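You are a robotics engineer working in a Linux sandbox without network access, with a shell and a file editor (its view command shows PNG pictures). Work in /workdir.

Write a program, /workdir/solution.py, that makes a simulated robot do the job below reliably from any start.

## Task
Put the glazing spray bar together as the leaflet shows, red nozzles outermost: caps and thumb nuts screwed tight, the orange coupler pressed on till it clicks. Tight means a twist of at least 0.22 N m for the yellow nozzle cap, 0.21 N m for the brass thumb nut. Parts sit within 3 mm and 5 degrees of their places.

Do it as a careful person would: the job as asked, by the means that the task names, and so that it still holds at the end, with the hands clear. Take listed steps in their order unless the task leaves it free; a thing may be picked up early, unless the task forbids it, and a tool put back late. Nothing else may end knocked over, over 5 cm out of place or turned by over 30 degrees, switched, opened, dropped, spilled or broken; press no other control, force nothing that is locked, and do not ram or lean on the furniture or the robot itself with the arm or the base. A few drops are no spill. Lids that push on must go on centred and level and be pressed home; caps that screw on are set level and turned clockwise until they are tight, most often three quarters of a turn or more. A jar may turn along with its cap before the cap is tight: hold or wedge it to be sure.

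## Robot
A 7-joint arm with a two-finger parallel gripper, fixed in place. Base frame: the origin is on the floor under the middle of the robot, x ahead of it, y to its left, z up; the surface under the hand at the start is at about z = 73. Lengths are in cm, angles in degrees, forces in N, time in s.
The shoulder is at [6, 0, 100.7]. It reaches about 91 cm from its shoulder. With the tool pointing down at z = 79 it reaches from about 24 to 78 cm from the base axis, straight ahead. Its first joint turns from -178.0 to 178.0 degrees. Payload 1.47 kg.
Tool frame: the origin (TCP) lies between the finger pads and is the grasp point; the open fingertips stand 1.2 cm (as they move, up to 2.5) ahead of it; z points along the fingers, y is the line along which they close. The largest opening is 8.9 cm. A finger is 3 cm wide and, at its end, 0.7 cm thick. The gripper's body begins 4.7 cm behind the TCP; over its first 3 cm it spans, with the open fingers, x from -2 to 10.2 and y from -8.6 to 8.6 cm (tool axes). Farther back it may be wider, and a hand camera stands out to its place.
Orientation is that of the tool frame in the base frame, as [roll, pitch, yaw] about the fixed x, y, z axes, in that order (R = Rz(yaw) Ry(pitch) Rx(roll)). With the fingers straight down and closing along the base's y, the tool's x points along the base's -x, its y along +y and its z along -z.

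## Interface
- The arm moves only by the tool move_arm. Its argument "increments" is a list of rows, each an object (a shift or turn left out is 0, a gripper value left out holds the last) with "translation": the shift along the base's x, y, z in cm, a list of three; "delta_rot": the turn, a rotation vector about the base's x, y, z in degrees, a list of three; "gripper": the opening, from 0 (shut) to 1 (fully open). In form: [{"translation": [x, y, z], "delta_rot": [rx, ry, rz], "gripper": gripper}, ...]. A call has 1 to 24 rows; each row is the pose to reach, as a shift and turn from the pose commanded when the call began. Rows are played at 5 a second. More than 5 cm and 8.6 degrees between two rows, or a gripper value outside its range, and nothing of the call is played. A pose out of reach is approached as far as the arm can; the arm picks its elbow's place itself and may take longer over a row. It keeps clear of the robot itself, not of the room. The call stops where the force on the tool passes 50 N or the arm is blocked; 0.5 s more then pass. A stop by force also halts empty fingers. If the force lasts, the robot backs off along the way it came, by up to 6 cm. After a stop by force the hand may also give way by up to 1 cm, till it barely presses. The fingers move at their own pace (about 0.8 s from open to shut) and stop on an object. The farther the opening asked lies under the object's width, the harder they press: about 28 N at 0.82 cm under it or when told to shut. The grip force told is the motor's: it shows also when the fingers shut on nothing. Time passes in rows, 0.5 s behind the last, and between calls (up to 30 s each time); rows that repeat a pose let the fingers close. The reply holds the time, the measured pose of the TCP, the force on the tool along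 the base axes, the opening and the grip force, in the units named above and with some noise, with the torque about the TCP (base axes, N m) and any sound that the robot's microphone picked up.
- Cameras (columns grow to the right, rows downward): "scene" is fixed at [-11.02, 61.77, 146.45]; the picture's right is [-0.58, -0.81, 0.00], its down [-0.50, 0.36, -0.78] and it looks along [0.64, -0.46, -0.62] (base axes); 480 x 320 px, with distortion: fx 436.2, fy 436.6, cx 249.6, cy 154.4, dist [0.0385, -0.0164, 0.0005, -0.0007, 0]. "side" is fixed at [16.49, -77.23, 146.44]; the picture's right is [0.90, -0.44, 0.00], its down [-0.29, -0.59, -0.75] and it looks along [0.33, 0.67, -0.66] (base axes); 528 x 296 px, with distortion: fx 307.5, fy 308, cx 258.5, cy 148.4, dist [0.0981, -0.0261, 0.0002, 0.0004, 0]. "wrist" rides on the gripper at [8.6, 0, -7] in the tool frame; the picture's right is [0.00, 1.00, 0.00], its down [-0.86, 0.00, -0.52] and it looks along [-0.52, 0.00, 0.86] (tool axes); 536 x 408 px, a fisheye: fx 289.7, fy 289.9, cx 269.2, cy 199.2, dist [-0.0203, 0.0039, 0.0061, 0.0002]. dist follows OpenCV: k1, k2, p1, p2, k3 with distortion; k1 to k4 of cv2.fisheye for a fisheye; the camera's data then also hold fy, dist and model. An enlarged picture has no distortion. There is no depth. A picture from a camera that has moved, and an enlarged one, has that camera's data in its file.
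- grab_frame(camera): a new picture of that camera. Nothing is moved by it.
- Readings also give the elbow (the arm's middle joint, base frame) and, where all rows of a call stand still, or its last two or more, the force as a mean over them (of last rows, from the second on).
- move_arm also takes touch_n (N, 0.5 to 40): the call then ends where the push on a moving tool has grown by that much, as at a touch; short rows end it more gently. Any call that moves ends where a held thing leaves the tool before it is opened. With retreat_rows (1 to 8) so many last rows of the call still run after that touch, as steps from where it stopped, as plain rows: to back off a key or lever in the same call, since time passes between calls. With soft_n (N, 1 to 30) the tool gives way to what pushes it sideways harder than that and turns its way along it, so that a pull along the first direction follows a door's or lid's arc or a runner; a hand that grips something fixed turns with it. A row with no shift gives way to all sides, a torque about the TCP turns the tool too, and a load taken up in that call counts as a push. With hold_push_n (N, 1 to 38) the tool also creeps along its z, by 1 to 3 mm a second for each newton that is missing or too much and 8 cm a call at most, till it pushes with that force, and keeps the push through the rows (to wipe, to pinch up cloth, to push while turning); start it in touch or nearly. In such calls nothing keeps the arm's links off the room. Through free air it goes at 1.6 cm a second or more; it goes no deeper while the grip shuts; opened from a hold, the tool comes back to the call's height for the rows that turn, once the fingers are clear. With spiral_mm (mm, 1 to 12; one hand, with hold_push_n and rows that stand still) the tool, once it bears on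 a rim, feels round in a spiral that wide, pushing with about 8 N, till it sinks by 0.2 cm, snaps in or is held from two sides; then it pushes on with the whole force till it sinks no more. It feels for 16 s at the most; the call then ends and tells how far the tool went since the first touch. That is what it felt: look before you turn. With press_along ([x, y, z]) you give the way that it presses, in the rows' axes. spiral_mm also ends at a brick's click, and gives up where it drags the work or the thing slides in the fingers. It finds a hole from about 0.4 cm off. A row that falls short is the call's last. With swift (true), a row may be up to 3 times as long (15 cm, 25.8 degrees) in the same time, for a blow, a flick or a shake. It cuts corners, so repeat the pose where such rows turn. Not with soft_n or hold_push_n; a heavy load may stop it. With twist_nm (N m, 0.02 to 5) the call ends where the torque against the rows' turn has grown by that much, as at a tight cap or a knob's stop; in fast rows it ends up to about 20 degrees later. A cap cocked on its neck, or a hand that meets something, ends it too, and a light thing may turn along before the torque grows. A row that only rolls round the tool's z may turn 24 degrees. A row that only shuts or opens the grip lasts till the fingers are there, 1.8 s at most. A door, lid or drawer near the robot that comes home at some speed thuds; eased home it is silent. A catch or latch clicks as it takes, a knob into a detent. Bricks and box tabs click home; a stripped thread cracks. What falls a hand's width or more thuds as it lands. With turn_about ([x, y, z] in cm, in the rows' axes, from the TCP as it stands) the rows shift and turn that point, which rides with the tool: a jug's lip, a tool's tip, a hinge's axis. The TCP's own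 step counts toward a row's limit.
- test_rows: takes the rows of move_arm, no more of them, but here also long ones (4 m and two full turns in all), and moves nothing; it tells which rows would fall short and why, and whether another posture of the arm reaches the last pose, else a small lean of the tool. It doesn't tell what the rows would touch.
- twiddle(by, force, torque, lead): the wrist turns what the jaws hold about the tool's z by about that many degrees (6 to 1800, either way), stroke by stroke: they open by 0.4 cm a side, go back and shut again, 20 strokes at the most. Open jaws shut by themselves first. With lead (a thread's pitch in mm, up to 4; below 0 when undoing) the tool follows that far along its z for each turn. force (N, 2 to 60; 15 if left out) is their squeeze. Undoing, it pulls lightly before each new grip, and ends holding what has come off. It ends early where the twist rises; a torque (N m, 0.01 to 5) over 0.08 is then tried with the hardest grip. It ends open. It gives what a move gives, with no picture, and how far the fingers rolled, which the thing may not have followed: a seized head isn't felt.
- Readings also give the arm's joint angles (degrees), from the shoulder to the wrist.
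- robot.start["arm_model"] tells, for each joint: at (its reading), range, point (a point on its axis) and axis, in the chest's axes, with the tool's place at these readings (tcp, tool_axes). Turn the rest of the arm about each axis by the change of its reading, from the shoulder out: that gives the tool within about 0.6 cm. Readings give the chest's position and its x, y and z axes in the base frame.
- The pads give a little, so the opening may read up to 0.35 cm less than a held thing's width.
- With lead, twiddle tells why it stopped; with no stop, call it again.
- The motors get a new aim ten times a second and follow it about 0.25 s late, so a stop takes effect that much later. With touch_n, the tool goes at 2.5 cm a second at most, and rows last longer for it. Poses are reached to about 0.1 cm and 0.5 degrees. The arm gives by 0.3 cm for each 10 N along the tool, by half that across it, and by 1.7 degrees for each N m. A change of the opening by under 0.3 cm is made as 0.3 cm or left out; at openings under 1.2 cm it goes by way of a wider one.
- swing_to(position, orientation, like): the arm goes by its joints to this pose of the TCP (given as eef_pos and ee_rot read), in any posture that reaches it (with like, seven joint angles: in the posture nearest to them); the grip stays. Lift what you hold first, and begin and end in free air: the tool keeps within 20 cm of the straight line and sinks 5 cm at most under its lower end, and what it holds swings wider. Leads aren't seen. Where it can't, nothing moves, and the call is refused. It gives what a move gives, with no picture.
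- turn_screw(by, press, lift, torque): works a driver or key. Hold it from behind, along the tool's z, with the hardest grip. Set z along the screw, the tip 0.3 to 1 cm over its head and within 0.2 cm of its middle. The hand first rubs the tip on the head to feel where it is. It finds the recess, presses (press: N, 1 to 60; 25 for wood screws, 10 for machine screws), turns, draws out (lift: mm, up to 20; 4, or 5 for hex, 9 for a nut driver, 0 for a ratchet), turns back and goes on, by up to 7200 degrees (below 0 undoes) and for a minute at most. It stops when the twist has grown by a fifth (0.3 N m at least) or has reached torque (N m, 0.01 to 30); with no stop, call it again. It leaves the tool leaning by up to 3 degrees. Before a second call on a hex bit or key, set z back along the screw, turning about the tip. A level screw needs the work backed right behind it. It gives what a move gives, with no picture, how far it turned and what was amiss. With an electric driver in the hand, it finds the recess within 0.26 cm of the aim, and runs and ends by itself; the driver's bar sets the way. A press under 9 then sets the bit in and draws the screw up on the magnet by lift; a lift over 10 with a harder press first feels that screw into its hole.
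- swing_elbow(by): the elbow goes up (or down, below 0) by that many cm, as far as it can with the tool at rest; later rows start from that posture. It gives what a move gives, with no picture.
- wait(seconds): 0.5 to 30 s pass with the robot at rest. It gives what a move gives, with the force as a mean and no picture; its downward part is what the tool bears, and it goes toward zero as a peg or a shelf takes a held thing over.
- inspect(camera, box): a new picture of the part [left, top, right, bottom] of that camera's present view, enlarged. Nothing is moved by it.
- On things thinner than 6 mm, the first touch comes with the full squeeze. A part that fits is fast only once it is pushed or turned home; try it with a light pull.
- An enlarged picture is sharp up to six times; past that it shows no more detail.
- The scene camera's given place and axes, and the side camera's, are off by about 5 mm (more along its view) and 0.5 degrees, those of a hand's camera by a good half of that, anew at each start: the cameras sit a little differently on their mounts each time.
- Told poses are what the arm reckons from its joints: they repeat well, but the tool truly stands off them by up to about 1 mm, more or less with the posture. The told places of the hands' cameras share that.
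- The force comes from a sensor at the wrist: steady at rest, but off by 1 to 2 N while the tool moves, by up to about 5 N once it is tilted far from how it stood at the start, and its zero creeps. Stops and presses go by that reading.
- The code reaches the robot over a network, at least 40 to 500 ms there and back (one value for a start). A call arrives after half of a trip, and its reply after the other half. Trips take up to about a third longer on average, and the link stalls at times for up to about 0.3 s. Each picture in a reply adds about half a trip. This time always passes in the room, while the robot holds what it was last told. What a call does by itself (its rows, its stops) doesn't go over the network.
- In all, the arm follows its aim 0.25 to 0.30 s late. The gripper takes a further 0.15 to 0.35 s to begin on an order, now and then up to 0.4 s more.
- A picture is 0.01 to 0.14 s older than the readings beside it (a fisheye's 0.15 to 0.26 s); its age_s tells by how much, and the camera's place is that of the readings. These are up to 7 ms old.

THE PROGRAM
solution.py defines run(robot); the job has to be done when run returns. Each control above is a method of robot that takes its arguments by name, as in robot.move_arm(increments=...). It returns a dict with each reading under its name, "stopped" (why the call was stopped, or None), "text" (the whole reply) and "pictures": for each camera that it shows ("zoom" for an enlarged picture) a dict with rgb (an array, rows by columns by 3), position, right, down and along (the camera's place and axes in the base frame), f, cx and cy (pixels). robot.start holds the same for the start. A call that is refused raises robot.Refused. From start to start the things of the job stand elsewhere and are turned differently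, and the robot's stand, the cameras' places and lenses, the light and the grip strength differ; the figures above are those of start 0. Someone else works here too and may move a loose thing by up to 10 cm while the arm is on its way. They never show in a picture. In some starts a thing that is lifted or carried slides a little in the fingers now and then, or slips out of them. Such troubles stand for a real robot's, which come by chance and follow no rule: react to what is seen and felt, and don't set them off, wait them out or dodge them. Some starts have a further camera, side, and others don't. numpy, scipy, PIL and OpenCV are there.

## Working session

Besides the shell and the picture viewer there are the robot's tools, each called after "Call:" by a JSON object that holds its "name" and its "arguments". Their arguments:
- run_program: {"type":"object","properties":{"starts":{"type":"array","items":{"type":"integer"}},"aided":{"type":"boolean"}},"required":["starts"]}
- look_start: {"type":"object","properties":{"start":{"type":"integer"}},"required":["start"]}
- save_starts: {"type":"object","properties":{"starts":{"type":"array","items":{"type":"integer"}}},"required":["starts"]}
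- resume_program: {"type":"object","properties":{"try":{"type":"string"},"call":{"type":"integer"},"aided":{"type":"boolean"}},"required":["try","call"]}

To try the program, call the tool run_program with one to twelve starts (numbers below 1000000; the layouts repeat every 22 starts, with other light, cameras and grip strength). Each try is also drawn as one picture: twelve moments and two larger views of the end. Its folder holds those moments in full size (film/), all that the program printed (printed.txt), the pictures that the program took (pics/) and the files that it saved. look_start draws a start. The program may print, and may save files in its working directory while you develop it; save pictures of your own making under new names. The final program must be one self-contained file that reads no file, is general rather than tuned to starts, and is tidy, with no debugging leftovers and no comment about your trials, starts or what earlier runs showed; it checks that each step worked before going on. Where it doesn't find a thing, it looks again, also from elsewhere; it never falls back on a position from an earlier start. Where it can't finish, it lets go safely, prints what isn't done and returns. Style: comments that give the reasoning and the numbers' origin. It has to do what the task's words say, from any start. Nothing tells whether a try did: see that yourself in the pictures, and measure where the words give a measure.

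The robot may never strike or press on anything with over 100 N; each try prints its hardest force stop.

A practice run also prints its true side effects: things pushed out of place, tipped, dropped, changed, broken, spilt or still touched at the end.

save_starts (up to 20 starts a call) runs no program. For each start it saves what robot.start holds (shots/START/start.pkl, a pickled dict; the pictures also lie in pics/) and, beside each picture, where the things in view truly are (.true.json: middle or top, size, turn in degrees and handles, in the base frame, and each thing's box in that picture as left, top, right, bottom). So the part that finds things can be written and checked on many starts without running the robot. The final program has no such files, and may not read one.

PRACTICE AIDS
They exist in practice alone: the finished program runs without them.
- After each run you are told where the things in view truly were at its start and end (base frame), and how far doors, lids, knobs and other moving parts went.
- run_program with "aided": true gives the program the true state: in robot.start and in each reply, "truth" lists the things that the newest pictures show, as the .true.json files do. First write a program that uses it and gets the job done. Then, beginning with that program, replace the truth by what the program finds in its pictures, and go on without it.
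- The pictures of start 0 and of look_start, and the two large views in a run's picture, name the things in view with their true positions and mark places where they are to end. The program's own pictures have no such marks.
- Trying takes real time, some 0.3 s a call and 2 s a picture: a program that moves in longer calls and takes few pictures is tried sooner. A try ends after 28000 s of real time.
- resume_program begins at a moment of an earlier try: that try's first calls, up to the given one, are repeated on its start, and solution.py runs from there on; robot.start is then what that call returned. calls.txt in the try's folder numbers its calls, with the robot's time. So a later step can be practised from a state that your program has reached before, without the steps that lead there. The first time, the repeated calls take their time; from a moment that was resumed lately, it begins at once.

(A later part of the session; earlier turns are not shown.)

View /workdir/tmp/m.png

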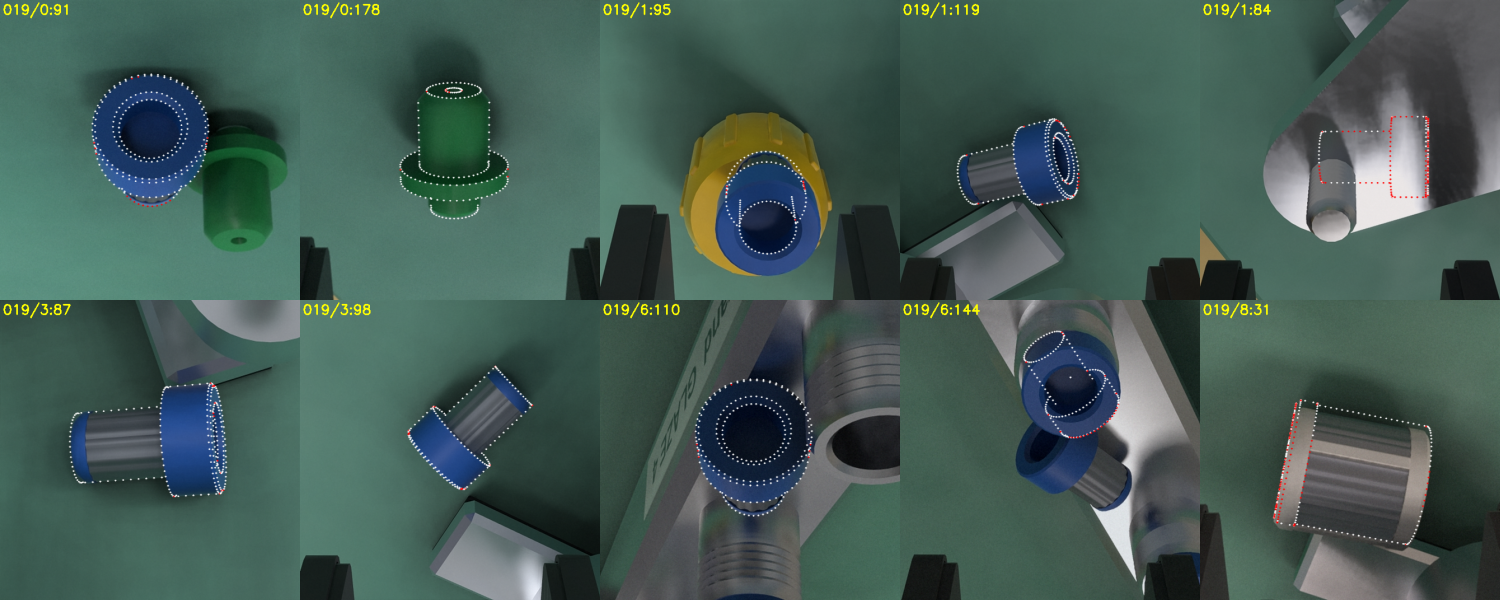

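```bash
cd /workdir && wc -l src/*.py && cat src/s0_head.py src/s1_math.py src/s2_shapes.py src/s2b_parts.py
```

```text
   13 src/s0_head.py
  105 src/s1_math.py
   59 src/s2_shapes.py
  116 src/s2b_parts.py
  182 src/s3_view.py
   57 src/s5_kin.py
  166 src/s6_room.py
  182 src/s6b_survey.py
   53 src/s6c_examine.py
  158 src/s7_arm.py
  223 src/s8_plan.py
  547 src/s9_job.py
 1861 total
"""Puts the glazing spray bar together in the leaflet's order."""

from contextlib import suppress
from copy import copy
from functools import cached_property
from itertools import chain, product

import cv2
import numpy as np
from scipy.ndimage import gaussian_filter, maximum_filter
from scipy.optimize import least_squares
from scipy.sparse.csgraph import shortest_path
from scipy.spatial.transform import Rotation


# ---------------------------------------------------------------- small maths

UP = np.array([0.0, 0.0, 1.0])


def unit(v):
    return v / max(np.linalg.norm(v), 1e-12)


def wrap(angle):
    return (angle + 180.0) % 360.0 - 180.0


def heading(v):
    return np.degrees(np.arctan2(v[1], v[0]))


def level(angle):
    """The horizontal unit vector with this heading."""
    return np.array([np.cos(np.radians(angle)), np.sin(np.radians(angle)), 0.0])


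def turn(vector):
    """Rotation matrix of a rotation vector in degrees."""
    return cv2.Rodrigues(np.radians(np.asarray(vector, float)))[0]


def turn_vector(matrix):
    return Rotation.from_matrix(matrix).as_rotvec(degrees=True)


def angle_between(a, b):
    return np.degrees(np.arctan2(np.linalg.norm(np.cross(a, b)), np.dot(a, b)))


def swing(a, b):
    """The least rotation that takes direction a to direction b."""
    axis = np.cross(a, b)
    if np.linalg.norm(axis) < 1e-9:
        axis = np.cross(a, [0.6, 0.8, 0.0])
    return turn(unit(axis) * angle_between(a, b))


def across(a, b):
    """Horizontal distance."""
    return float(np.hypot(a[0] - b[0], a[1] - b[1]))


class Pose:
    """A frame: origin p and axes R. A part's z runs up its axis from its foot."""

    def __init__(self, p, R=None):
        self.p = np.array(p, float)
        self.R = np.eye(3) if R is None else np.array(R, float)

    def __mul__(self, other):
        return Pose(self.p + self.R @ other.p, self.R @ other.R)

    def inverse(self):
        return Pose(-self.R.T @ self.p, self.R.T)

    def outer(self, points):
        return np.asarray(points, float) @ self.R.T + self.p

    def inner(self, points):
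        return (np.asarray(points, float) - self.p) @ self.R

    def shifted(self, by):
        return Pose(self.p + by, self.R)

    def at(self, height):
        return self.p + height * self.axis

    @property
    def axis(self):
        return self.R[:, 2]

    @property
    def tilt(self):
        return angle_between(self.axis, UP)

    @property
    def yaw(self):
        return heading(self.R[:, 0])


def turn_between(a, b):
    return np.linalg.norm(turn_vector(a.R @ b.R.T))


def pivot(a, b):
    """The upright line, as its x and y, about which pose a turns into pose b."""
    spin = (b.R @ a.R.T)[:2, :2]
    return np.linalg.solve(np.eye(2) - spin, b.p[:2] - spin @ a.p[:2])


def flat(p, yaw=0.0):
    return Pose(p, turn(UP * yaw))


def hand_axes(yaw, lean=0.0):
    """Fingers down, camera towards heading yaw. lean > 0 tips the camera's side down."""
    return turn(UP * yaw) @ np.diag([1.0, -1.0, -1.0]) @ turn([0.0, -lean, 0.0])


# ---------------------------------------------------------------- shapes

def circle(radius, height, centre=(0.0, 0.0), start=0.0, end=360.0):
    """Points and tangents along a level arc."""
    count = max(6, int((end - start) / 360 * (24 + 30 * radius)))
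    t = np.radians(start + (end - start) * (np.arange(count) + 0.5) / count)
    c, s = np.cos(t), np.sin(t)
    return (np.c_[centre[0] + radius * c, centre[1] + radius * s, 0 * t + height],
            np.c_[-s, c, 0 * t])


def segment(a, b, pitch=0.14):
    """Points and tangents along a straight edge."""
    a, b = np.array(a, float), np.array(b, float)
    count = max(2, int(np.linalg.norm(b - a) / pitch))
    t = (np.arange(count)[:, None] + 0.5) / count
    return a + t * (b - a), np.tile(unit(b - a), (count, 1))


def joined(pieces):
    return np.vstack([p[0] for p in pieces]), np.vstack([p[1] for p in pieces])


class Turned:
    """A turned part. section is its outline as (radius, height) corners, going up the
    outside and down the bore; a corner with a third entry shows no clean edge."""

    CELL = 0.01

    def __init__(self, section, more=()):
        self.section = np.array([c[:2] for c in section], float)
        self.radius, self.height = self.section.max(0)
        self.rims = joined([circle(*c) for c in section if len(c) == 2] + list(more))
        self.walls = [(a, b) for a, b in zip(self.section, self.section[1:]) if b[1] - a[1] > 0.25]
        self.corner = np.array([0.0, self.section[:, 1].min()])
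        cells = np.round((self.section - self.corner) / self.CELL).astype(np.int32)
        body = cv2.fillPoly(np.zeros(cells.max(0)[::-1] + 3, np.uint8), [cells], 1)
        self.body = cv2.erode(body, np.ones((5, 5), np.uint8))

    def edges(self, eye):
        """The rims, and the lines where the walls turn away from the eye."""
        pieces = [self.rims]
        for (r0, h0), (r1, h1) in self.walls:
            cosine = (r0 + (r1 - r0) / (h1 - h0) * (eye[2] - h0)) / (np.hypot(*eye[:2]) + 1e-9)
            if abs(cosine) < 0.9:
                for sign in (-1, 1):
                    out = level(heading(eye) + sign * np.degrees(np.arccos(cosine)))
                    pieces.append(segment(r0 * out + h0 * UP, r1 * out + h1 * UP))
        return joined(pieces)

    def hides(self, points, eye):
        way = eye - points
        way /= np.linalg.norm(way, axis=1, keepdims=True)
        steps = np.r_[0.04:0.4:0.04, 0.4:9.0:0.12]
        path = points[:, None] + way[:, None] * steps[None, :, None]
        places = np.dstack([np.hypot(path[..., 0], path[..., 1]), path[..., 2]])
        return sample(self.body, (places - self.corner) / self.CELL, True).any(1)


# ---------------------------------------------------------------- the parts

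# All sizes are in cm, measured on the parts in enlarged pictures.
DULL = "no clean edge"
STUD_SPAN = 6.08
PORTS_ALONG = (8.47, 14.97, 21.47, 27.97)
HOUSING_TOP, PORT_TOP, STUD_TOP = 6.1, 6.95, 7.65


def diamond(height):
    """The outline of the cover's plate, with its two holes."""
    hub, tip = 2.7, 1.14
    slant = np.degrees(np.arccos((hub - tip) / STUD_SPAN))
    pieces = []
    for yaw in (90.0, 270.0):
        end = STUD_SPAN * level(yaw)
        pieces += [circle(0.467, height, end), circle(tip, height, end, yaw - slant, yaw + slant),
                   circle(hub, height, start=yaw + slant, end=yaw + 180 - slant)]
        pieces += [segment(hub * out + height * UP, end + tip * out + height * UP)
                   for out in (level(yaw - slant), level(yaw + slant))]
    return pieces


def nozzle(height):
    return Turned([(0.45, 0), (0.45, 0.61, DULL), (1.013, 0.61), (1.013, 0.91), (0.653, 0.91),
                   (0.653, height - 0.16, DULL), (0.497, height), (0.15, height), (0.15, 0, DULL)])


class Kind:
    """A sort of part.

    Upright it is held at radius girth, with the fingertips at height tips over its foot.
    Toppled it is held by its widest band, which lies between the two heights of band.
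    rests are the tilts at which it can lie on the table.
    """

    def __init__(self, name, colour, section, girth, tips, band, rests):
        self.name, self.colour, self.shape = name, colour, section
        self.girth, self.tips, self.band, self.rests = girth, tips, band, rests
        self.height, self.radius = section.height, section.radius

    def foot_height(self, tilt):
        """How high its foot's middle is over the ground that it lies on with this tilt."""
        return (self.shape.section @ [abs(np.sin(np.radians(tilt))), -np.cos(np.radians(tilt))]).max()


FILTER = Kind("white filter", "grey", Turned(
    [(1.505, 0), (1.505, 2.83, DULL), (1.552, 2.83), (1.552, 3.25), (1.45, 3.35), (1.19, 3.35),
     (1.19, 0.2, DULL), (0, 0.2, DULL), (0, 0, DULL)]), 1.55, 2.1, (1.0, 3.3), (0, 89, 180))
STRAINER = Kind("blue strainer", "blue", Turned(
    [(0.655, 0), (0.655, 1.78, DULL), (1.014, 1.78), (1.014, 2.63), (0.964, 2.68), (0.65, 2.68),
     (0.55, 2.58), (0.55, 0.2, DULL), (0, 0.2, DULL), (0, 0, DULL)]),
    1.01, 2.0, (1.8, 2.65), (0, 79, 90, 180))
RED = Kind("red nozzle", "red", nozzle(2.1), 0.65, 1.1, (0.6, 0.9), (0, 43, 109, 180))
GREEN = Kind("green nozzle", "green", nozzle(2.37), 0.65, 1.1, (0.6, 0.9), (0, 43, 105, 180))
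CAP = Kind("yellow cap", "yellow", Turned(
    [(1.697, 0), (1.697, 2.35, DULL), (1.498, 2.73), (0.748, 2.73), (0.748, 2.32),
     (1.2, 2.32, DULL), (1.2, 0)]), 1.75, 0.7, (0.3, 2.3), (0, 90, 180))
COVER = Kind("cover", "grey", Turned(
    [(2.04, 0, DULL), (2.04, 0.5, DULL), (2.04, 1.8, DULL), (1.855, 1.98), (0.69, 1.98, DULL),
     (0.69, 3.2, DULL), (0.55, 3.38), (0.427, 3.38), (0.427, 0, DULL)], diamond(0.5)),
    2.04, 0.75, (0.5, 1.8), (0,))
NUT = Kind("brass nut", "yellow", Turned(
    [(0.9, 0, DULL), (0.9, 0.63, DULL), (1.47, 0.63), (1.47, 1.72, DULL), (1.39, 1.8),
     (0.485, 1.8), (0.485, 0)]), 1.47, 0.5, (0.6, 1.7), (0, 45, 90, 180))
# Held by its barbs, the coupler has the fingertips over its shoulder, where they can push.
COUPLER = Kind("orange coupler", "orange", Turned(
    [(1.25, 0), (1.3, 0.05, DULL), (1.3, 1.9, DULL), (1.1, 2.2), (0.56, 2.2), (0.56, 2.63, DULL),
     (0.66, 2.63), (0.56, 3.13, DULL), (0.66, 3.13), (0.56, 3.63, DULL), (0.66, 3.63), (0.49, 4.2),
     (0.35, 4.2), (0.35, 2, DULL), (0.74, 2, DULL), (0.74, 0.1), (0.84, 0)]),
    0.66, 2.4, (0.3, 1.9), (0, 90))

# The openings and studs of the bar, each with its origin in its top face.
HOUSING = Turned([(2.137, 0), (1.929, 0), (1.64, 0), (1.64, -0.01, DULL)])
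PORT = Turned([(1.15, -1.2, DULL), (1.15, -0.2, DULL), (1.034, 0), (0.84, 0), (0.75, -0.125),
               (0.75, -1.2, DULL)])
STUD = Turned([(0.4, -0.9, DULL), (0.4, -0.12, DULL), (0.295, 0), (0, 0, DULL), (0, -0.9, DULL)])


class Seat:
    """Where one part goes, in the bar's frame.

    home is the height of its foot when it is in place, thread how far screwing draws it
    down. The hand aims at the shape mark, which has its origin at the given height. under
    is the seat whose part this one covers.
    """

    def __init__(self, kind, x, y, home, mark, height, under=None, thread=0.0):
        self.kind, self.under, self.thread = kind, under, thread
        self.home, self.mark, self.mark_at = Pose([x, y, home]), mark, Pose([x, y, height])
        self.mouth = max(height + mark.height, under.home.p[2] + under.kind.height if under else 0)
        self.fastens = bool(thread) or kind is COUPLER
        self.begun = self.fast = self.done = False
        self.port_error = np.zeros(3)


def leaflet_steps():
    """The seats in the leaflet's order. The strainer's head rests on the port, the nozzle's
    flange on the strainer, and the cap on that flange."""
    strainer_at = PORT_TOP - 1.78
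    nozzle_at = strainer_at + STRAINER.height - 0.61
    cap_at = nozzle_at + 0.91 - 2.32
    cover_at = HOUSING_TOP + 0.05
    sieve = Seat(FILTER, 0, 0, HOUSING_TOP - 1.62, HOUSING, HOUSING_TOP)
    strainers = [Seat(STRAINER, x, 0, strainer_at, PORT, PORT_TOP) for x in PORTS_ALONG]
    nozzles = [Seat(kind, x, 0, nozzle_at, STRAINER.shape, strainer_at, under)
               for kind, x, under in zip((RED, GREEN, GREEN, RED), PORTS_ALONG, strainers)]
    caps = [Seat(CAP, x, 0, cap_at, under.kind.shape, nozzle_at, under, 0.53)
            for x, under in zip(PORTS_ALONG, nozzles)]
    cover = Seat(COVER, 0, 0, cover_at, HOUSING, HOUSING_TOP, sieve)
    nuts = [Seat(NUT, 0, y, HOUSING_TOP + 0.56, STUD, STUD_TOP, thread=0.6)
            for y in (-STUD_SPAN, STUD_SPAN)]
    coupler = Seat(COUPLER, 0, 0, HOUSING_TOP + 1.98, COVER.shape, cover_at, cover)
    return [sieve, *strainers, *nozzles, *caps, cover, *nuts, coupler]
```

```bash
cd /workdir && cat src/s9_job.py
```

```text
# ---------------------------------------------------------------- the job

# The task gives the table's height roughly; it is felt exactly before anything is touched.
TABLE_ABOUT = 73.0
# Of a shape's edges, a right fit finds 0.55 to 0.9 in the picture and a wrong one under 0.4.
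SEEN = 0.45
# The task asks for 0.22 and 0.21 N m. The pads slip from about 0.4 on.
TIGHT = 0.30
# A cap takes three turns and a nut six; nine are allowed. A row may turn by 8.6 degrees.
MOST_TURNING, ROW_TURN = 9 * 360, 8.4
# A part that binds within so many degrees has crossed its thread.
COCKED = 540
# So many setbacks in a row on one part, and the job is given up.
PATIENCE = 8


class Job:
    def __init__(self, robot):
        self.kinematics = Kinematics(robot.start)
        self.room = Room(self.kinematics.shoulder)
        self.arm = Arm(robot, self.room, self.kinematics)
        self.planner = Planner(self.arm)
        self.first_views = [View(picture) for picture in robot.start["pictures"].values()]
        self.sights, self.surveys, self.calibrated = [], 0, False
        self.misses, self.grasp = [], None

    # ------------------------------------------------------------ looking

    def sweep(self):
        """Pictures from over the table, there and back. Each new sweep takes another line."""
        arm, room = self.arm, self.room
        inset, height, shift = ((20, 36, 0), (34, 33, 9), (12, 31, -9))[self.surveys % 3]
        self.surveys += 1
        if arm.opening < FULL_OPENING - 0.3:
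            arm.travel(self.planner.viewpoint(np.append(arm.pose.p[:2], room.z + 16)))
            arm.grip(FULL_OPENING)
        side = 1 if self.kinematics.roll(arm.pose) > 0 else -1
        stops = shift + np.linspace(-1, 1, 4) * (room.table_half[1] - 23)
        stops = stops[::1 if room.table.inner(arm.pose.p)[1] < 0 else -1]
        self.sights = []
        for way in (1, -1):
            for y in stops[::way]:
                place = room.table.outer([inset - room.table_half[0], y, height])
                # This high, the hand points straight down from 33 to 56 cm off the first joint.
                reach = across(place, room.shoulder)
                place += level(self.kinematics.bearing(place)) * (np.clip(reach, 33, 56) - reach)
                with suppress(NoWay):
                    arm.travel(Pose(place, hand_axes(room.table.yaw + 90 * side * way)))
                    self.sights.append((arm.frame(), arm.pose))
        if len(self.sights) < 4:
            raise Setback("the table couldn't be looked over")

    def read_sweep(self):
        """Find the big things first, then the small ones on what is left of the pictures."""
        room = self.room
        for view, tool in self.sights:
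            view.camera = tool * self.arm.mount
        room.tone = table_tone([view for view, _ in self.sights])
        chart = Chart(room, self.sights)
        (leaflet_merit, leaflet), (tray_merit, tray), (bar_merit, bar) = chart.leaflet(), chart.tray(), chart.bar()
        room.leaflet = leaflet if leaflet_merit > 0.55 else room.leaflet
        room.tray = tray if tray_merit > 0.55 else room.tray
        if bar_merit < 0.35:
            raise Setback("the bar wasn't found")
        if not room.bar or across(bar.p, room.bar.p) > 1 or abs(wrap(bar.yaw - room.bar.yaw)) > 3:
            room.bar = bar
        known = room.low_solids() + [solid for part in room.fitted for solid in part.solids()]
        room.loose = []
        if not any(part.kind is COVER for part in room.fitted):
            merit, cover = Chart(room, self.sights, known, room.leaflet).cover()
            if merit > 0.35:
                room.loose.append(Part(COVER, cover, False))
                known += room.loose[0].solids()
        for _, kind, place in Chart(room, self.sights, known, room.leaflet).spots():
            if all(across(place, part.middle) > 2.2 or part.kind.colour != kind.colour for part in room.fitted):
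                foot = np.append(place[:2], room.z + room.support(place))
                room.loose.append(Part(kind, Pose(foot), False))
        # Places that came to nothing before are tried last.
        room.loose.sort(key=lambda part: sum(across(part.middle, place) < 2 for place in self.misses))

    def feel_table(self):
        arm, room = self.arm, self.room
        spots = self.planner.free_spots(room.bar.p)
        if not spots:
            raise Setback("no free place on the table")
        roll = np.clip(self.kinematics.roll(arm.pose), -120, 120)
        arm.travel(Pose(spots[0] + 7 * UP, hand_axes(self.kinematics.bearing(spots[0]) + roll)))
        arm.grip(2.0)
        arm.line(arm.pose.shifted(-3 * UP), touch_n=3)
        if not arm.stopped and arm.line(arm.pose.shifted(-3.5 * UP), 0.2, touch_n=2):
            raise Setback("the table wasn't felt")
        arm.rest()
        rise = UP * (arm.pose.p[2] - fingertip(arm.opening) - room.z)
        arm.line(arm.pose.shifted(6 * UP))
        arm.grip(FULL_OPENING)
        room.table, room.bar = room.table.shifted(rise), room.bar.shifted(rise)

    def calibrate(self):
        """Correct the hand camera's told place, which is 3 mm and 0.3 degrees off: seen from
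        many sides, the black seal ring on the housing has to stay in one place."""
        arm, room = self.arm, self.room
        ring, sights = room.bar * Pose(HOUSING_TOP * UP), []
        side = 1 if self.kinematics.roll(arm.pose) > 0 else -1
        # The hand's roll and lean, and where the ring then is in the tool frame.
        for roll, lean, place in ((140, 0, (3, 0, 16)), (140, 0, (0, 0, 7)), (140, 0, (7, 0, 7)),
                                  (140, 0, (2, 7, 7)), (140, 0, (2, -7, 7)), (90, -25, (0, 0, 7)),
                                  (90, 20, (0, 0, 8)), (45, 0, (0, 0, 7)), (-45, 0, (0, 0, 7)),
                                  (-140, 0, (0, 0, 7))):
            axes = hand_axes(self.kinematics.bearing(ring.p) + roll * side, lean)
            with suppress(NoWay):
                arm.travel(Pose(ring.p - axes @ place, axes), 1.5)
                view = arm.zoom(ring.p, 3.2 if sights else 4.5)
                found, merit = fit(view, HOUSING, ring, 1.0 if sights else 2.2, rise=0.6)
                if merit > 0.6:
                    sights.append((arm.pose, view.camera.inner(found.p)))
                    ring = Pose(found.p)
        if len(sights) < 5:
            raise Setback("the housing's ring wasn't seen")

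        def misfit(x):
            mount = arm.mount * Pose(x[:3], turn(x[3:6]))
            scatter = np.ravel([(tool * mount).outer(seen) - x[6:] for tool, seen in sights])
            return np.r_[scatter / 0.04, x[:6] / 0.3, (x[8] - room.z - HOUSING_TOP) / 0.07]

        x = least_squares(misfit, np.r_[np.zeros(6), ring.p]).x
        if np.abs(misfit(x)).max() > 6:
            raise Setback("the looks at the ring disagree")
        arm.mount = arm.mount * Pose(x[:3], turn(x[3:6]))
        room.bar = Pose(np.append(x[6:8], room.z), room.bar.R)
        self.calibrated = True

    def measure_bar(self):
        """The bar's exact place and heading, from whatever is topmost at its two ends."""
        room, ends = self.room, []
        for x in (0.0, PORTS_ALONG[-1]):
            stack = [seat for seat in room.seats if across(seat.home.p, [x, 0]) < 1]
            fitted = [seat for seat in stack if seat.done and seat.kind is not FILTER]
            shape, pose = (fitted[-1].kind.shape, fitted[-1].home) if fitted else (stack[0].mark, stack[0].mark_at)
            pose = room.bar * pose
            self.arm.travel(self.planner.viewpoint(pose.at(shape.height)))
            view = self.arm.zoom(pose.at(shape.height / 2), shape.radius + 2.2)
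            found, merit = fit(view, shape, pose, 1.8, screens=self.screens(pose, shape))
            if merit < SEEN:
                raise Setback("the bar isn't as expected")
            # Once work has begun, a difference within the parts' play is no sign of a move.
            play = 0.35 if fitted and fitted[-1].kind in (STRAINER, RED, GREEN) else 0.15
            same = room.seats[0].begun and across(found.p, pose.p) < play
            ends.append(pose.p if same else found.p)
        if abs(across(*ends) - PORTS_ALONG[-1]) > 0.4:
            raise Setback("the bar isn't as expected")
        room.bar = flat(np.append(ends[0][:2], room.z), heading(ends[1] - ends[0]))

    def screens(self, pose, shape):
        """The parts that may hide some of this shape from the camera."""
        screens = [(part.kind.shape, part.pose) for part in self.room.fitted
                   if across(part.pose.p, pose.p) < 7 and part.middle[2] > pose.p[2]
                   and np.linalg.norm(part.pose.p - pose.p) > 0.3]
        if self.arm.held:
            screens.append((self.arm.held.kind.shape, self.arm.pose * self.arm.hold))
        return screens

    def survey(self):
        room = self.room
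        if not room.table:
            room.table, room.table_half = find_table(self.first_views, TABLE_ABOUT, room.shoulder)
        self.sweep()
        if not self.calibrated:
            views = [view for view, _ in self.sights]
            room.table, room.table_half = find_table(views, room.z, room.shoulder)
            self.read_sweep()
            self.feel_table()
            self.calibrate()
        self.read_sweep()
        self.measure_bar()

    def look_at(self, part):
        """Examine a loose part from where the hand is; tells whether it is there."""
        view = self.arm.zoom(part.middle, 9.0 if part.kind is COVER else 3.6 - 0.8 * part.examined)
        merit, kind, pose = examine(view, part, self.room)
        if merit > SEEN:
            part.kind, part.pose, part.examined = kind, pose, True
            self.room.note(part)
        return merit > SEEN

    def look_at_held(self):
        """Measure how the part sits in the fingers, where it may have slid; tells if that worked."""
        arm, kind = self.arm, self.arm.held.kind
        arm.rest()
        expected = arm.pose * arm.hold
        view = arm.zoom(expected.at(kind.height / 2), 8.0 if kind is COVER else kind.radius + 1.2)
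        spread = [0.2, 0.05, 0.3, 1, 4, 3 if kind is COVER else 0]
        found = []
        # It may have slid either way, or rolled along the pads; each fit reaches about 2 mm.
        for sunk, rolled in product((0.0, -0.3, 0.3, 0.6, 0.9), (0.0, -0.25, 0.25)):
            guess = expected.shifted(rolled * arm.pose.R[:, 0] - sunk * UP)
            found.append(refine(view, kind.shape, guess, spread, axes=arm.pose.R, reaches=(14, 9, 5, 3, 2, 2)))
        pose, merit = max(found, key=lambda result: result[1])
        if merit > SEEN:
            arm.hold = arm.pose.inverse() * pose
        return merit > SEEN

    def look_at_seat(self, seat):
        """The pose of the part on this seat, seen from up to three sides; None if it isn't there."""
        arm, kind, home = self.arm, seat.kind, self.room.bar * seat.home
        top = home.at(kind.height)
        for roll in (None, 60, -60):
            if roll or np.linalg.norm(top - arm.pose.p) > 9:
                arm.travel(self.planner.viewpoint(top, roll))
            view = arm.zoom(home.at(kind.height * 0.7), 8.0 if kind is COVER else kind.radius + 1.3)
            screens = self.screens(home, kind.shape)
            pose, merit = max((fit(view, kind.shape, home.shifted(high * UP), 0.4, 0.25, 3, screens)
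                               for high in (0.0, 0.6, 1.3)), key=lambda result: result[1])
            if merit > SEEN and colour_share(view, colour_masks(view, self.room.tone), kind, pose) > 0.15:
                return pose
        return None

    def check(self, seat):
        """Look whether the part sits where it should; the task allows 3 mm and 5 degrees.
        A part that was felt or heard to go fast can't have left, even if glare hides it."""
        pose, home = self.look_at_seat(seat), self.room.bar * seat.home
        if pose:
            sits = across(pose.p, home.p) < 0.35 and abs(pose.p[2] - home.p[2]) < 0.3 and pose.tilt < 5
            seat.done = sits and seat.fast == seat.fastens
        else:
            seat.done = seat.fast
        return pose

    # ------------------------------------------------------------ taking and leaving parts

    def close_in(self, part, kind):
        """Examine the part from ever better places, till the hand hovers over its grasp.
        Returns None if it is of another kind, or if there is no grasp."""
        arm = self.arm
        for looks in range(4):
            grasp = self.planner.grasp(part)
            if looks and not grasp:
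                break
            hover = backed_off(grasp.pose) if grasp else self.planner.viewpoint(part.middle)
            if looks and np.linalg.norm(hover.p - arm.pose.p) < 1.5 and turn_between(hover, arm.pose) < 16:
                break
            arm.travel(hover)
            if looks == 3:
                break
            if grasp:
                arm.grip(grasp.opening)
            if not self.look_at(part):
                self.misses.append(part.middle)
                raise Setback(f"the {kind.name} isn't where it was")
            if part.kind is not kind:
                return None
        return grasp

    def grab(self, part, grasp):
        """Take hold of the part and lift it; tells whether it came."""
        arm = self.arm
        if abs(arm.opening - grasp.opening) > 0.25:
            arm.grip(grasp.opening)
        if arm.line(backed_off(grasp.pose, 0.7), touch_n=4):
            arm.line(grasp.pose, 0.4, touch_n=3)
        if np.linalg.norm(arm.pose.p - grasp.pose.p) > 0.3:
            self.misses.append(part.middle)
            raise Setback(f"the fingers met something on their way to the {part.kind.name}")
        arm.grip(0)
        if abs(arm.opening - grasp.width) > 0.45:
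            raise Setback(f"the fingers missed the {part.kind.name}")
        self.room.loose.remove(part)
        self.grasp = grasp
        arm.held, arm.held_width, arm.hold = part, arm.opening, arm.pose.inverse() * part.pose
        # The fingers have centred it between them.
        arm.hold.p[1] -= arm.hold.at(part.kind.height / 2)[1]
        return self.lift()

    def lift(self):
        """Straight up, gently at first: a part that is fast to the bar mustn't take the bar along."""
        arm = self.arm
        return arm.line(arm.pose.shifted(1.0 * UP), 0.25, touch_n=6) and arm.line(
            arm.pose.shifted(4.0 * UP), 0.5, touch_n=6)

    def let_go(self):
        arm = self.arm
        part, arm.held = arm.held, None
        if part:
            part.pose = arm.pose * arm.hold
        away, wider = backed_off(arm.pose), 1.1 if arm.squeeze > 3 else 0.0
        for _ in range(3):
            if wider:
                arm.grip(arm.opening + wider)
            if arm.line(away, 1.0, touch_n=8):
                break
            # A finger has caught on something.
            wider = 0.8
        return part

    def put_down(self):
        """Set the held part on a free place of the table, in the way that its grasp was meant for."""
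        arm = self.arm
        self.look_at_held()
        pose = self.planner.put_down(self.grasp.lean_after or 0, self.grasp.drop)
        arm.travel(pose.shifted(4.5 * UP))
        if arm.line(pose.shifted(1.5 * UP), touch_n=3):
            arm.line(pose.shifted(-0.1 * UP), 0.2, touch_n=2)
        self.room.note(self.let_go())

    def pick_up(self, kind):
        """End with a part of this kind held upright along the tool's axis; tells whether it is
        lifted, which it isn't if it is stuck."""
        passed = []
        for _ in range(12):
            # From afar, brass nuts and yellow caps look alike.
            part = next((part for part in self.room.loose if part not in passed and (
                part.kind is kind or not part.examined and part.kind.colour == kind.colour == "yellow")), None)
            if not part:
                break
            try:
                grasp = self.close_in(part, kind)
            except NoWay:
                grasp = None
            if not grasp:
                passed.append(part)
                continue
            lifted = self.grab(part, grasp)
            if grasp.lean_after is None or not lifted:
                return lifted
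            self.put_down()
        raise Setback(f"no {kind.name} was found that could be picked up")

    # ------------------------------------------------------------ fitting parts

    def hover(self, seat, rolls):
        """Carry the part to over its seat, with the hand at one of these rolls."""
        arm, kind, home = self.arm, seat.kind, self.room.bar * seat.home
        bearing = self.kinematics.bearing(home.p)
        if kind is COVER:
            yaws = arm.pose.yaw + home.yaw - (arm.pose * arm.hold).yaw + np.array([0, 180])
            yaw = min(yaws, key=lambda y: abs(wrap(y - bearing) - np.mean(rolls)))
        elif seat.thread or kind is STRAINER:
            # Screwing starts from this end. The arm's errors repeat for the same posture, so
            # what is learnt about a port with the strainer then holds for the cap.
            yaw = bearing + rolls[-1]
        else:
            yaw = bearing + np.clip(self.kinematics.roll(arm.pose), rolls[0], rolls[-1])
        axes = hand_axes(yaw)
        # A little back from the seat, the held part doesn't hide it from the camera.
        foot = np.append(home.p[:2], self.room.z + seat.mouth + 3.0) - kind.radius * level(yaw)
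        arm.travel(Pose(foot - axes @ arm.hold.p, axes))

    def aim(self, seat):
        """The part's home as seen from here. Seat and held part are measured with the same
        camera from nearly the same pose, so that the arm's and the camera's errors cancel."""
        expected = self.room.bar * seat.mark_at
        view = self.arm.zoom(expected.at(seat.mark.height / 2), seat.mark.radius + 1.1)
        mark, merit = fit(view, seat.mark, expected, 0.45, rise=0.1, screens=self.screens(expected, seat.mark))
        shift = mark.p - expected.p
        if merit < SEEN or across(mark.p, expected.p) > 0.45:
            raise Setback(f"the {seat.kind.name}'s seat isn't as expected")
        if seat.kind is STRAINER:
            seat.port_error = shift
        elif seat.kind is CAP:
            # The nozzle hides the port, and has 2 mm of play on it.
            shift = seat.under.under.port_error
        return (self.room.bar * seat.home).shifted(shift)

    def tool_for(self, home):
        """The tool's pose that has the held part at home, upright, and the cover's holes on the studs."""
        arm = self.arm
        if not self.look_at_held() or angle_between(arm.hold.axis, -UP) > 10:
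            raise Setback(f"the {arm.held.kind.name} doesn't sit in the fingers as it should")
        held = arm.pose * arm.hold
        spin = swing(held.axis, UP)
        if arm.held.kind is COVER:
            spin = turn(UP * wrap(2 * (home.yaw - held.yaw)) / 2) @ spin
        axes = spin @ arm.pose.R
        return Pose(home.p - axes @ arm.hold.p, axes)

    def sink(self, seat, goal):
        """Straight down by feel; returns how far over the start of its fastening the part stopped."""
        arm, depth = self.arm, seat.mouth - seat.home.p[2] - seat.thread
        # A part may rub or tug on its way in. Once on the chamfer it gets 10 N, well inside 20.
        for touch, inside in ((3, 0.0), (10, 0.35), (20, depth)):
            arm.line(goal.shifted(-0.2 * UP), 0.2, touch_n=touch)
            arm.rest()
            short = arm.pose.p[2] - goal.p[2]
            if seat.kind is COUPLER or not 0.15 < short < depth - inside:
                break
        return short

    def lower(self, seat, home):
        """Bring the part down onto its seat. If it meets a rim, feel round for the way in."""
        arm, home = self.arm, home.shifted(seat.thread * UP)
        over = UP * (seat.mouth - seat.home.p[2] - seat.thread + 0.5)
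        arm.line(self.tool_for(home).shifted(over), 1.0, touch_n=4)
        goal = self.tool_for(home)
        for _ in range(2):
            if across((arm.pose * arm.hold).p, home.p) < 0.05 and turn_between(arm.pose, goal) < 0.8:
                break
            arm.line(goal.shifted(over))
            arm.rest()
        for angle in (0, 180, 90, 270, 45, 225, 135, 315, None):
            short = self.sink(seat, goal)
            # The coupler's catch holds it 2 mm high till it is pressed.
            if short < (0.55 if seat.kind is COUPLER else 0.25):
                return
            if angle is not None:
                goal = self.tool_for(home).shifted(0.14 * level(angle))
                arm.line(arm.pose.shifted(0.3 * UP))
                arm.line(goal.shifted(UP * (short + 0.3)))
        raise Setback(f"the {seat.kind.name} didn't go in")

    def stroke(self, angle, **guards):
        """Roll the hand about the upright; clockwise from above is below zero. Returns how far it went."""
        arm, count = self.arm, int(np.ceil(abs(angle) / ROW_TURN))
        before = arm.pose.yaw
        arm.rows([{"delta_rot": [0.0, 0.0, angle * (i + 1) / count]} for i in range(count)], **guards)
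        return angle + wrap(arm.pose.yaw - before - angle)

    def tighten(self, zero):
        """Degree by degree, till the twist read at rest is enough. Where the pads ride over a rib
        of the knurl it sags for up to 30 degrees; only if it stays away is the part still running."""
        arm, slack = self.arm, 0
        for _ in range(45):
            twist = arm.torque[2] - zero
            slack = slack + 1 if twist < 0.08 else 0
            if twist >= TIGHT or slack > 12:
                break
            self.stroke(-1.0)
        return arm.torque[2] - zero >= TIGHT

    def screw(self, seat, rolls):
        """Turn the held part clockwise, stroke by stroke, till it is felt to come tight.
        Returns how far it turned."""
        arm, kind, turned = self.arm, seat.kind, 0.0
        axis, zero, width = (arm.pose * arm.hold).p, arm.torque[2], arm.held_width
        # Each new grip is taken as if the part were half way down.
        axis[2] = self.room.z + seat.home.p[2] + seat.thread / 2 + kind.tips + fingertip(width)
        # A light push starts the thread. From here on the part belongs to the bar and isn't lifted.
        first = {"hold_push_n": 4, "turn_about": [*(axis - arm.pose.p)[:2].tolist(), 0.0]}
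        arm.held = None
        while turned < MOST_TURNING:
            before, room_left = arm.pose, self.kinematics.roll(arm.pose) - rolls[0] - 20
            angle = self.stroke(-np.clip(room_left, 10, 24 * ROW_TURN), twist_nm=0.14, **first)
            turned -= angle
            if abs(arm.opening - width) > 0.35:
                raise Setback(f"the {kind.name} got away while it was screwed on")
            if (arm.stopped or arm.torque[2] - zero > 0.12) and self.tighten(zero):
                return turned
            # The thread is stiffer than the arm, so a long stroke shows where its axis truly is.
            if angle < -90:
                axis[:2] = pivot(before, arm.pose)
            arm.grip(width + 1.0)
            self.stroke(np.clip(rolls[-1] - self.kinematics.roll(arm.pose), 1, 24 * ROW_TURN))
            arm.line(Pose(axis, hand_axes(arm.pose.yaw)))
            zero, first = arm.torque[2], {}
            arm.grip(0)
        raise Setback(f"the {kind.name} didn't come tight")

    def press(self):
        """Push down, some 2 N harder at each step, till the coupler is heard to click. That takes
        up to 35 N; the arm stops at 50. The arm bends sideways under such a load (0.15 mm a
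        newton), which each step makes up for, so that the push stays straight."""
        arm, clicked = self.arm, False
        zero, asked = arm.force, arm.pose.p
        for _ in range(36):
            push = arm.force - zero
            if clicked or push[2] > 43 or arm.stopped:
                break
            step = np.append(0.012 * push[:2], -0.12)
            arm.rows([{"translation": step.tolist()}] * 2)
            asked = asked + step
            clicked = any(sound in arm.text for sound in ("snap", "click"))
        if not arm.stopped:
            # What the arm was asked for and couldn't do, it would do as soon as it is free.
            arm.rows([{"translation": (arm.pose.p - asked - 0.15 * UP).tolist()}] * 2)
        if not clicked:
            raise Setback("the coupler didn't click")

    def fit_part(self, seat):
        arm, kind = self.arm, seat.kind
        # After a setback the part may be on its seat already, rightly or wrongly.
        pose = seat.begun and self.check(seat)
        if seat.done:
            return
        if pose:
            self.room.note(Part(kind, pose))
        lifted = self.pick_up(kind)
        home = self.room.bar * seat.home
        rolls = self.planner.free_rolls(home.at(arm.hold.p[2]), arm.held_width + 1.1)
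        if lifted:
            self.hover(seat, rolls)
            seat.begun, seat.fast = True, False
            self.lower(seat, self.aim(seat))
        elif across(arm.pose.p, home.p) > 0.6:
            raise Setback(f"the {kind.name} is stuck")
        if kind is COUPLER:
            self.press()
        elif seat.thread and self.screw(seat, rolls) < COCKED and lifted:
            arm.read(arm.robot.twiddle(by=-COCKED - 90, force=30, lead=-1))
            raise Setback(f"the {kind.name} went on askew")
        seat.fast = seat.fastens
        self.let_go()
        self.check(seat)
        if not seat.done:
            raise Setback(f"the {kind.name} doesn't sit right")

    # ------------------------------------------------------------ the whole

    def clear_hand(self):
        """Whatever a setback left behind: end with the hand empty and over everything low."""
        arm = self.arm
        if arm.held and self.lift():
            self.put_down()
        elif arm.held or self.room.table and arm.pose.p[2] < self.room.z + 16:
            self.let_go()

    def work(self):
        """Fit part after part. After any setback, look the whole table over again."""
        setbacks, lost = 0, True
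        for _ in range(80):
            seat = next((seat for seat in self.room.seats if not seat.done), None)
            if not seat or setbacks > PATIENCE:
                break
            self.planner.setbacks = setbacks
            try:
                if lost:
                    self.clear_hand()
                    self.survey()
                    lost = False
                self.fit_part(seat)
                setbacks = 0
            except (Setback, self.arm.robot.Refused) as why:
                print(f"Setback: {why}.")
                setbacks, lost = setbacks + 1, True

    def withdraw(self):
        arm = self.arm
        with suppress(Setback, arm.robot.Refused):
            self.clear_hand()
        arm.line(arm.pose.shifted(6 * UP), touch_n=6)


def run(robot):
    job = Job(robot)
    job.work()
    job.withdraw()
    undone = [seat.kind.name for seat in job.room.seats if not seat.done]
    print("Not done: " + ", ".join(undone) + "." if undone else "The spray bar is put together.")
```

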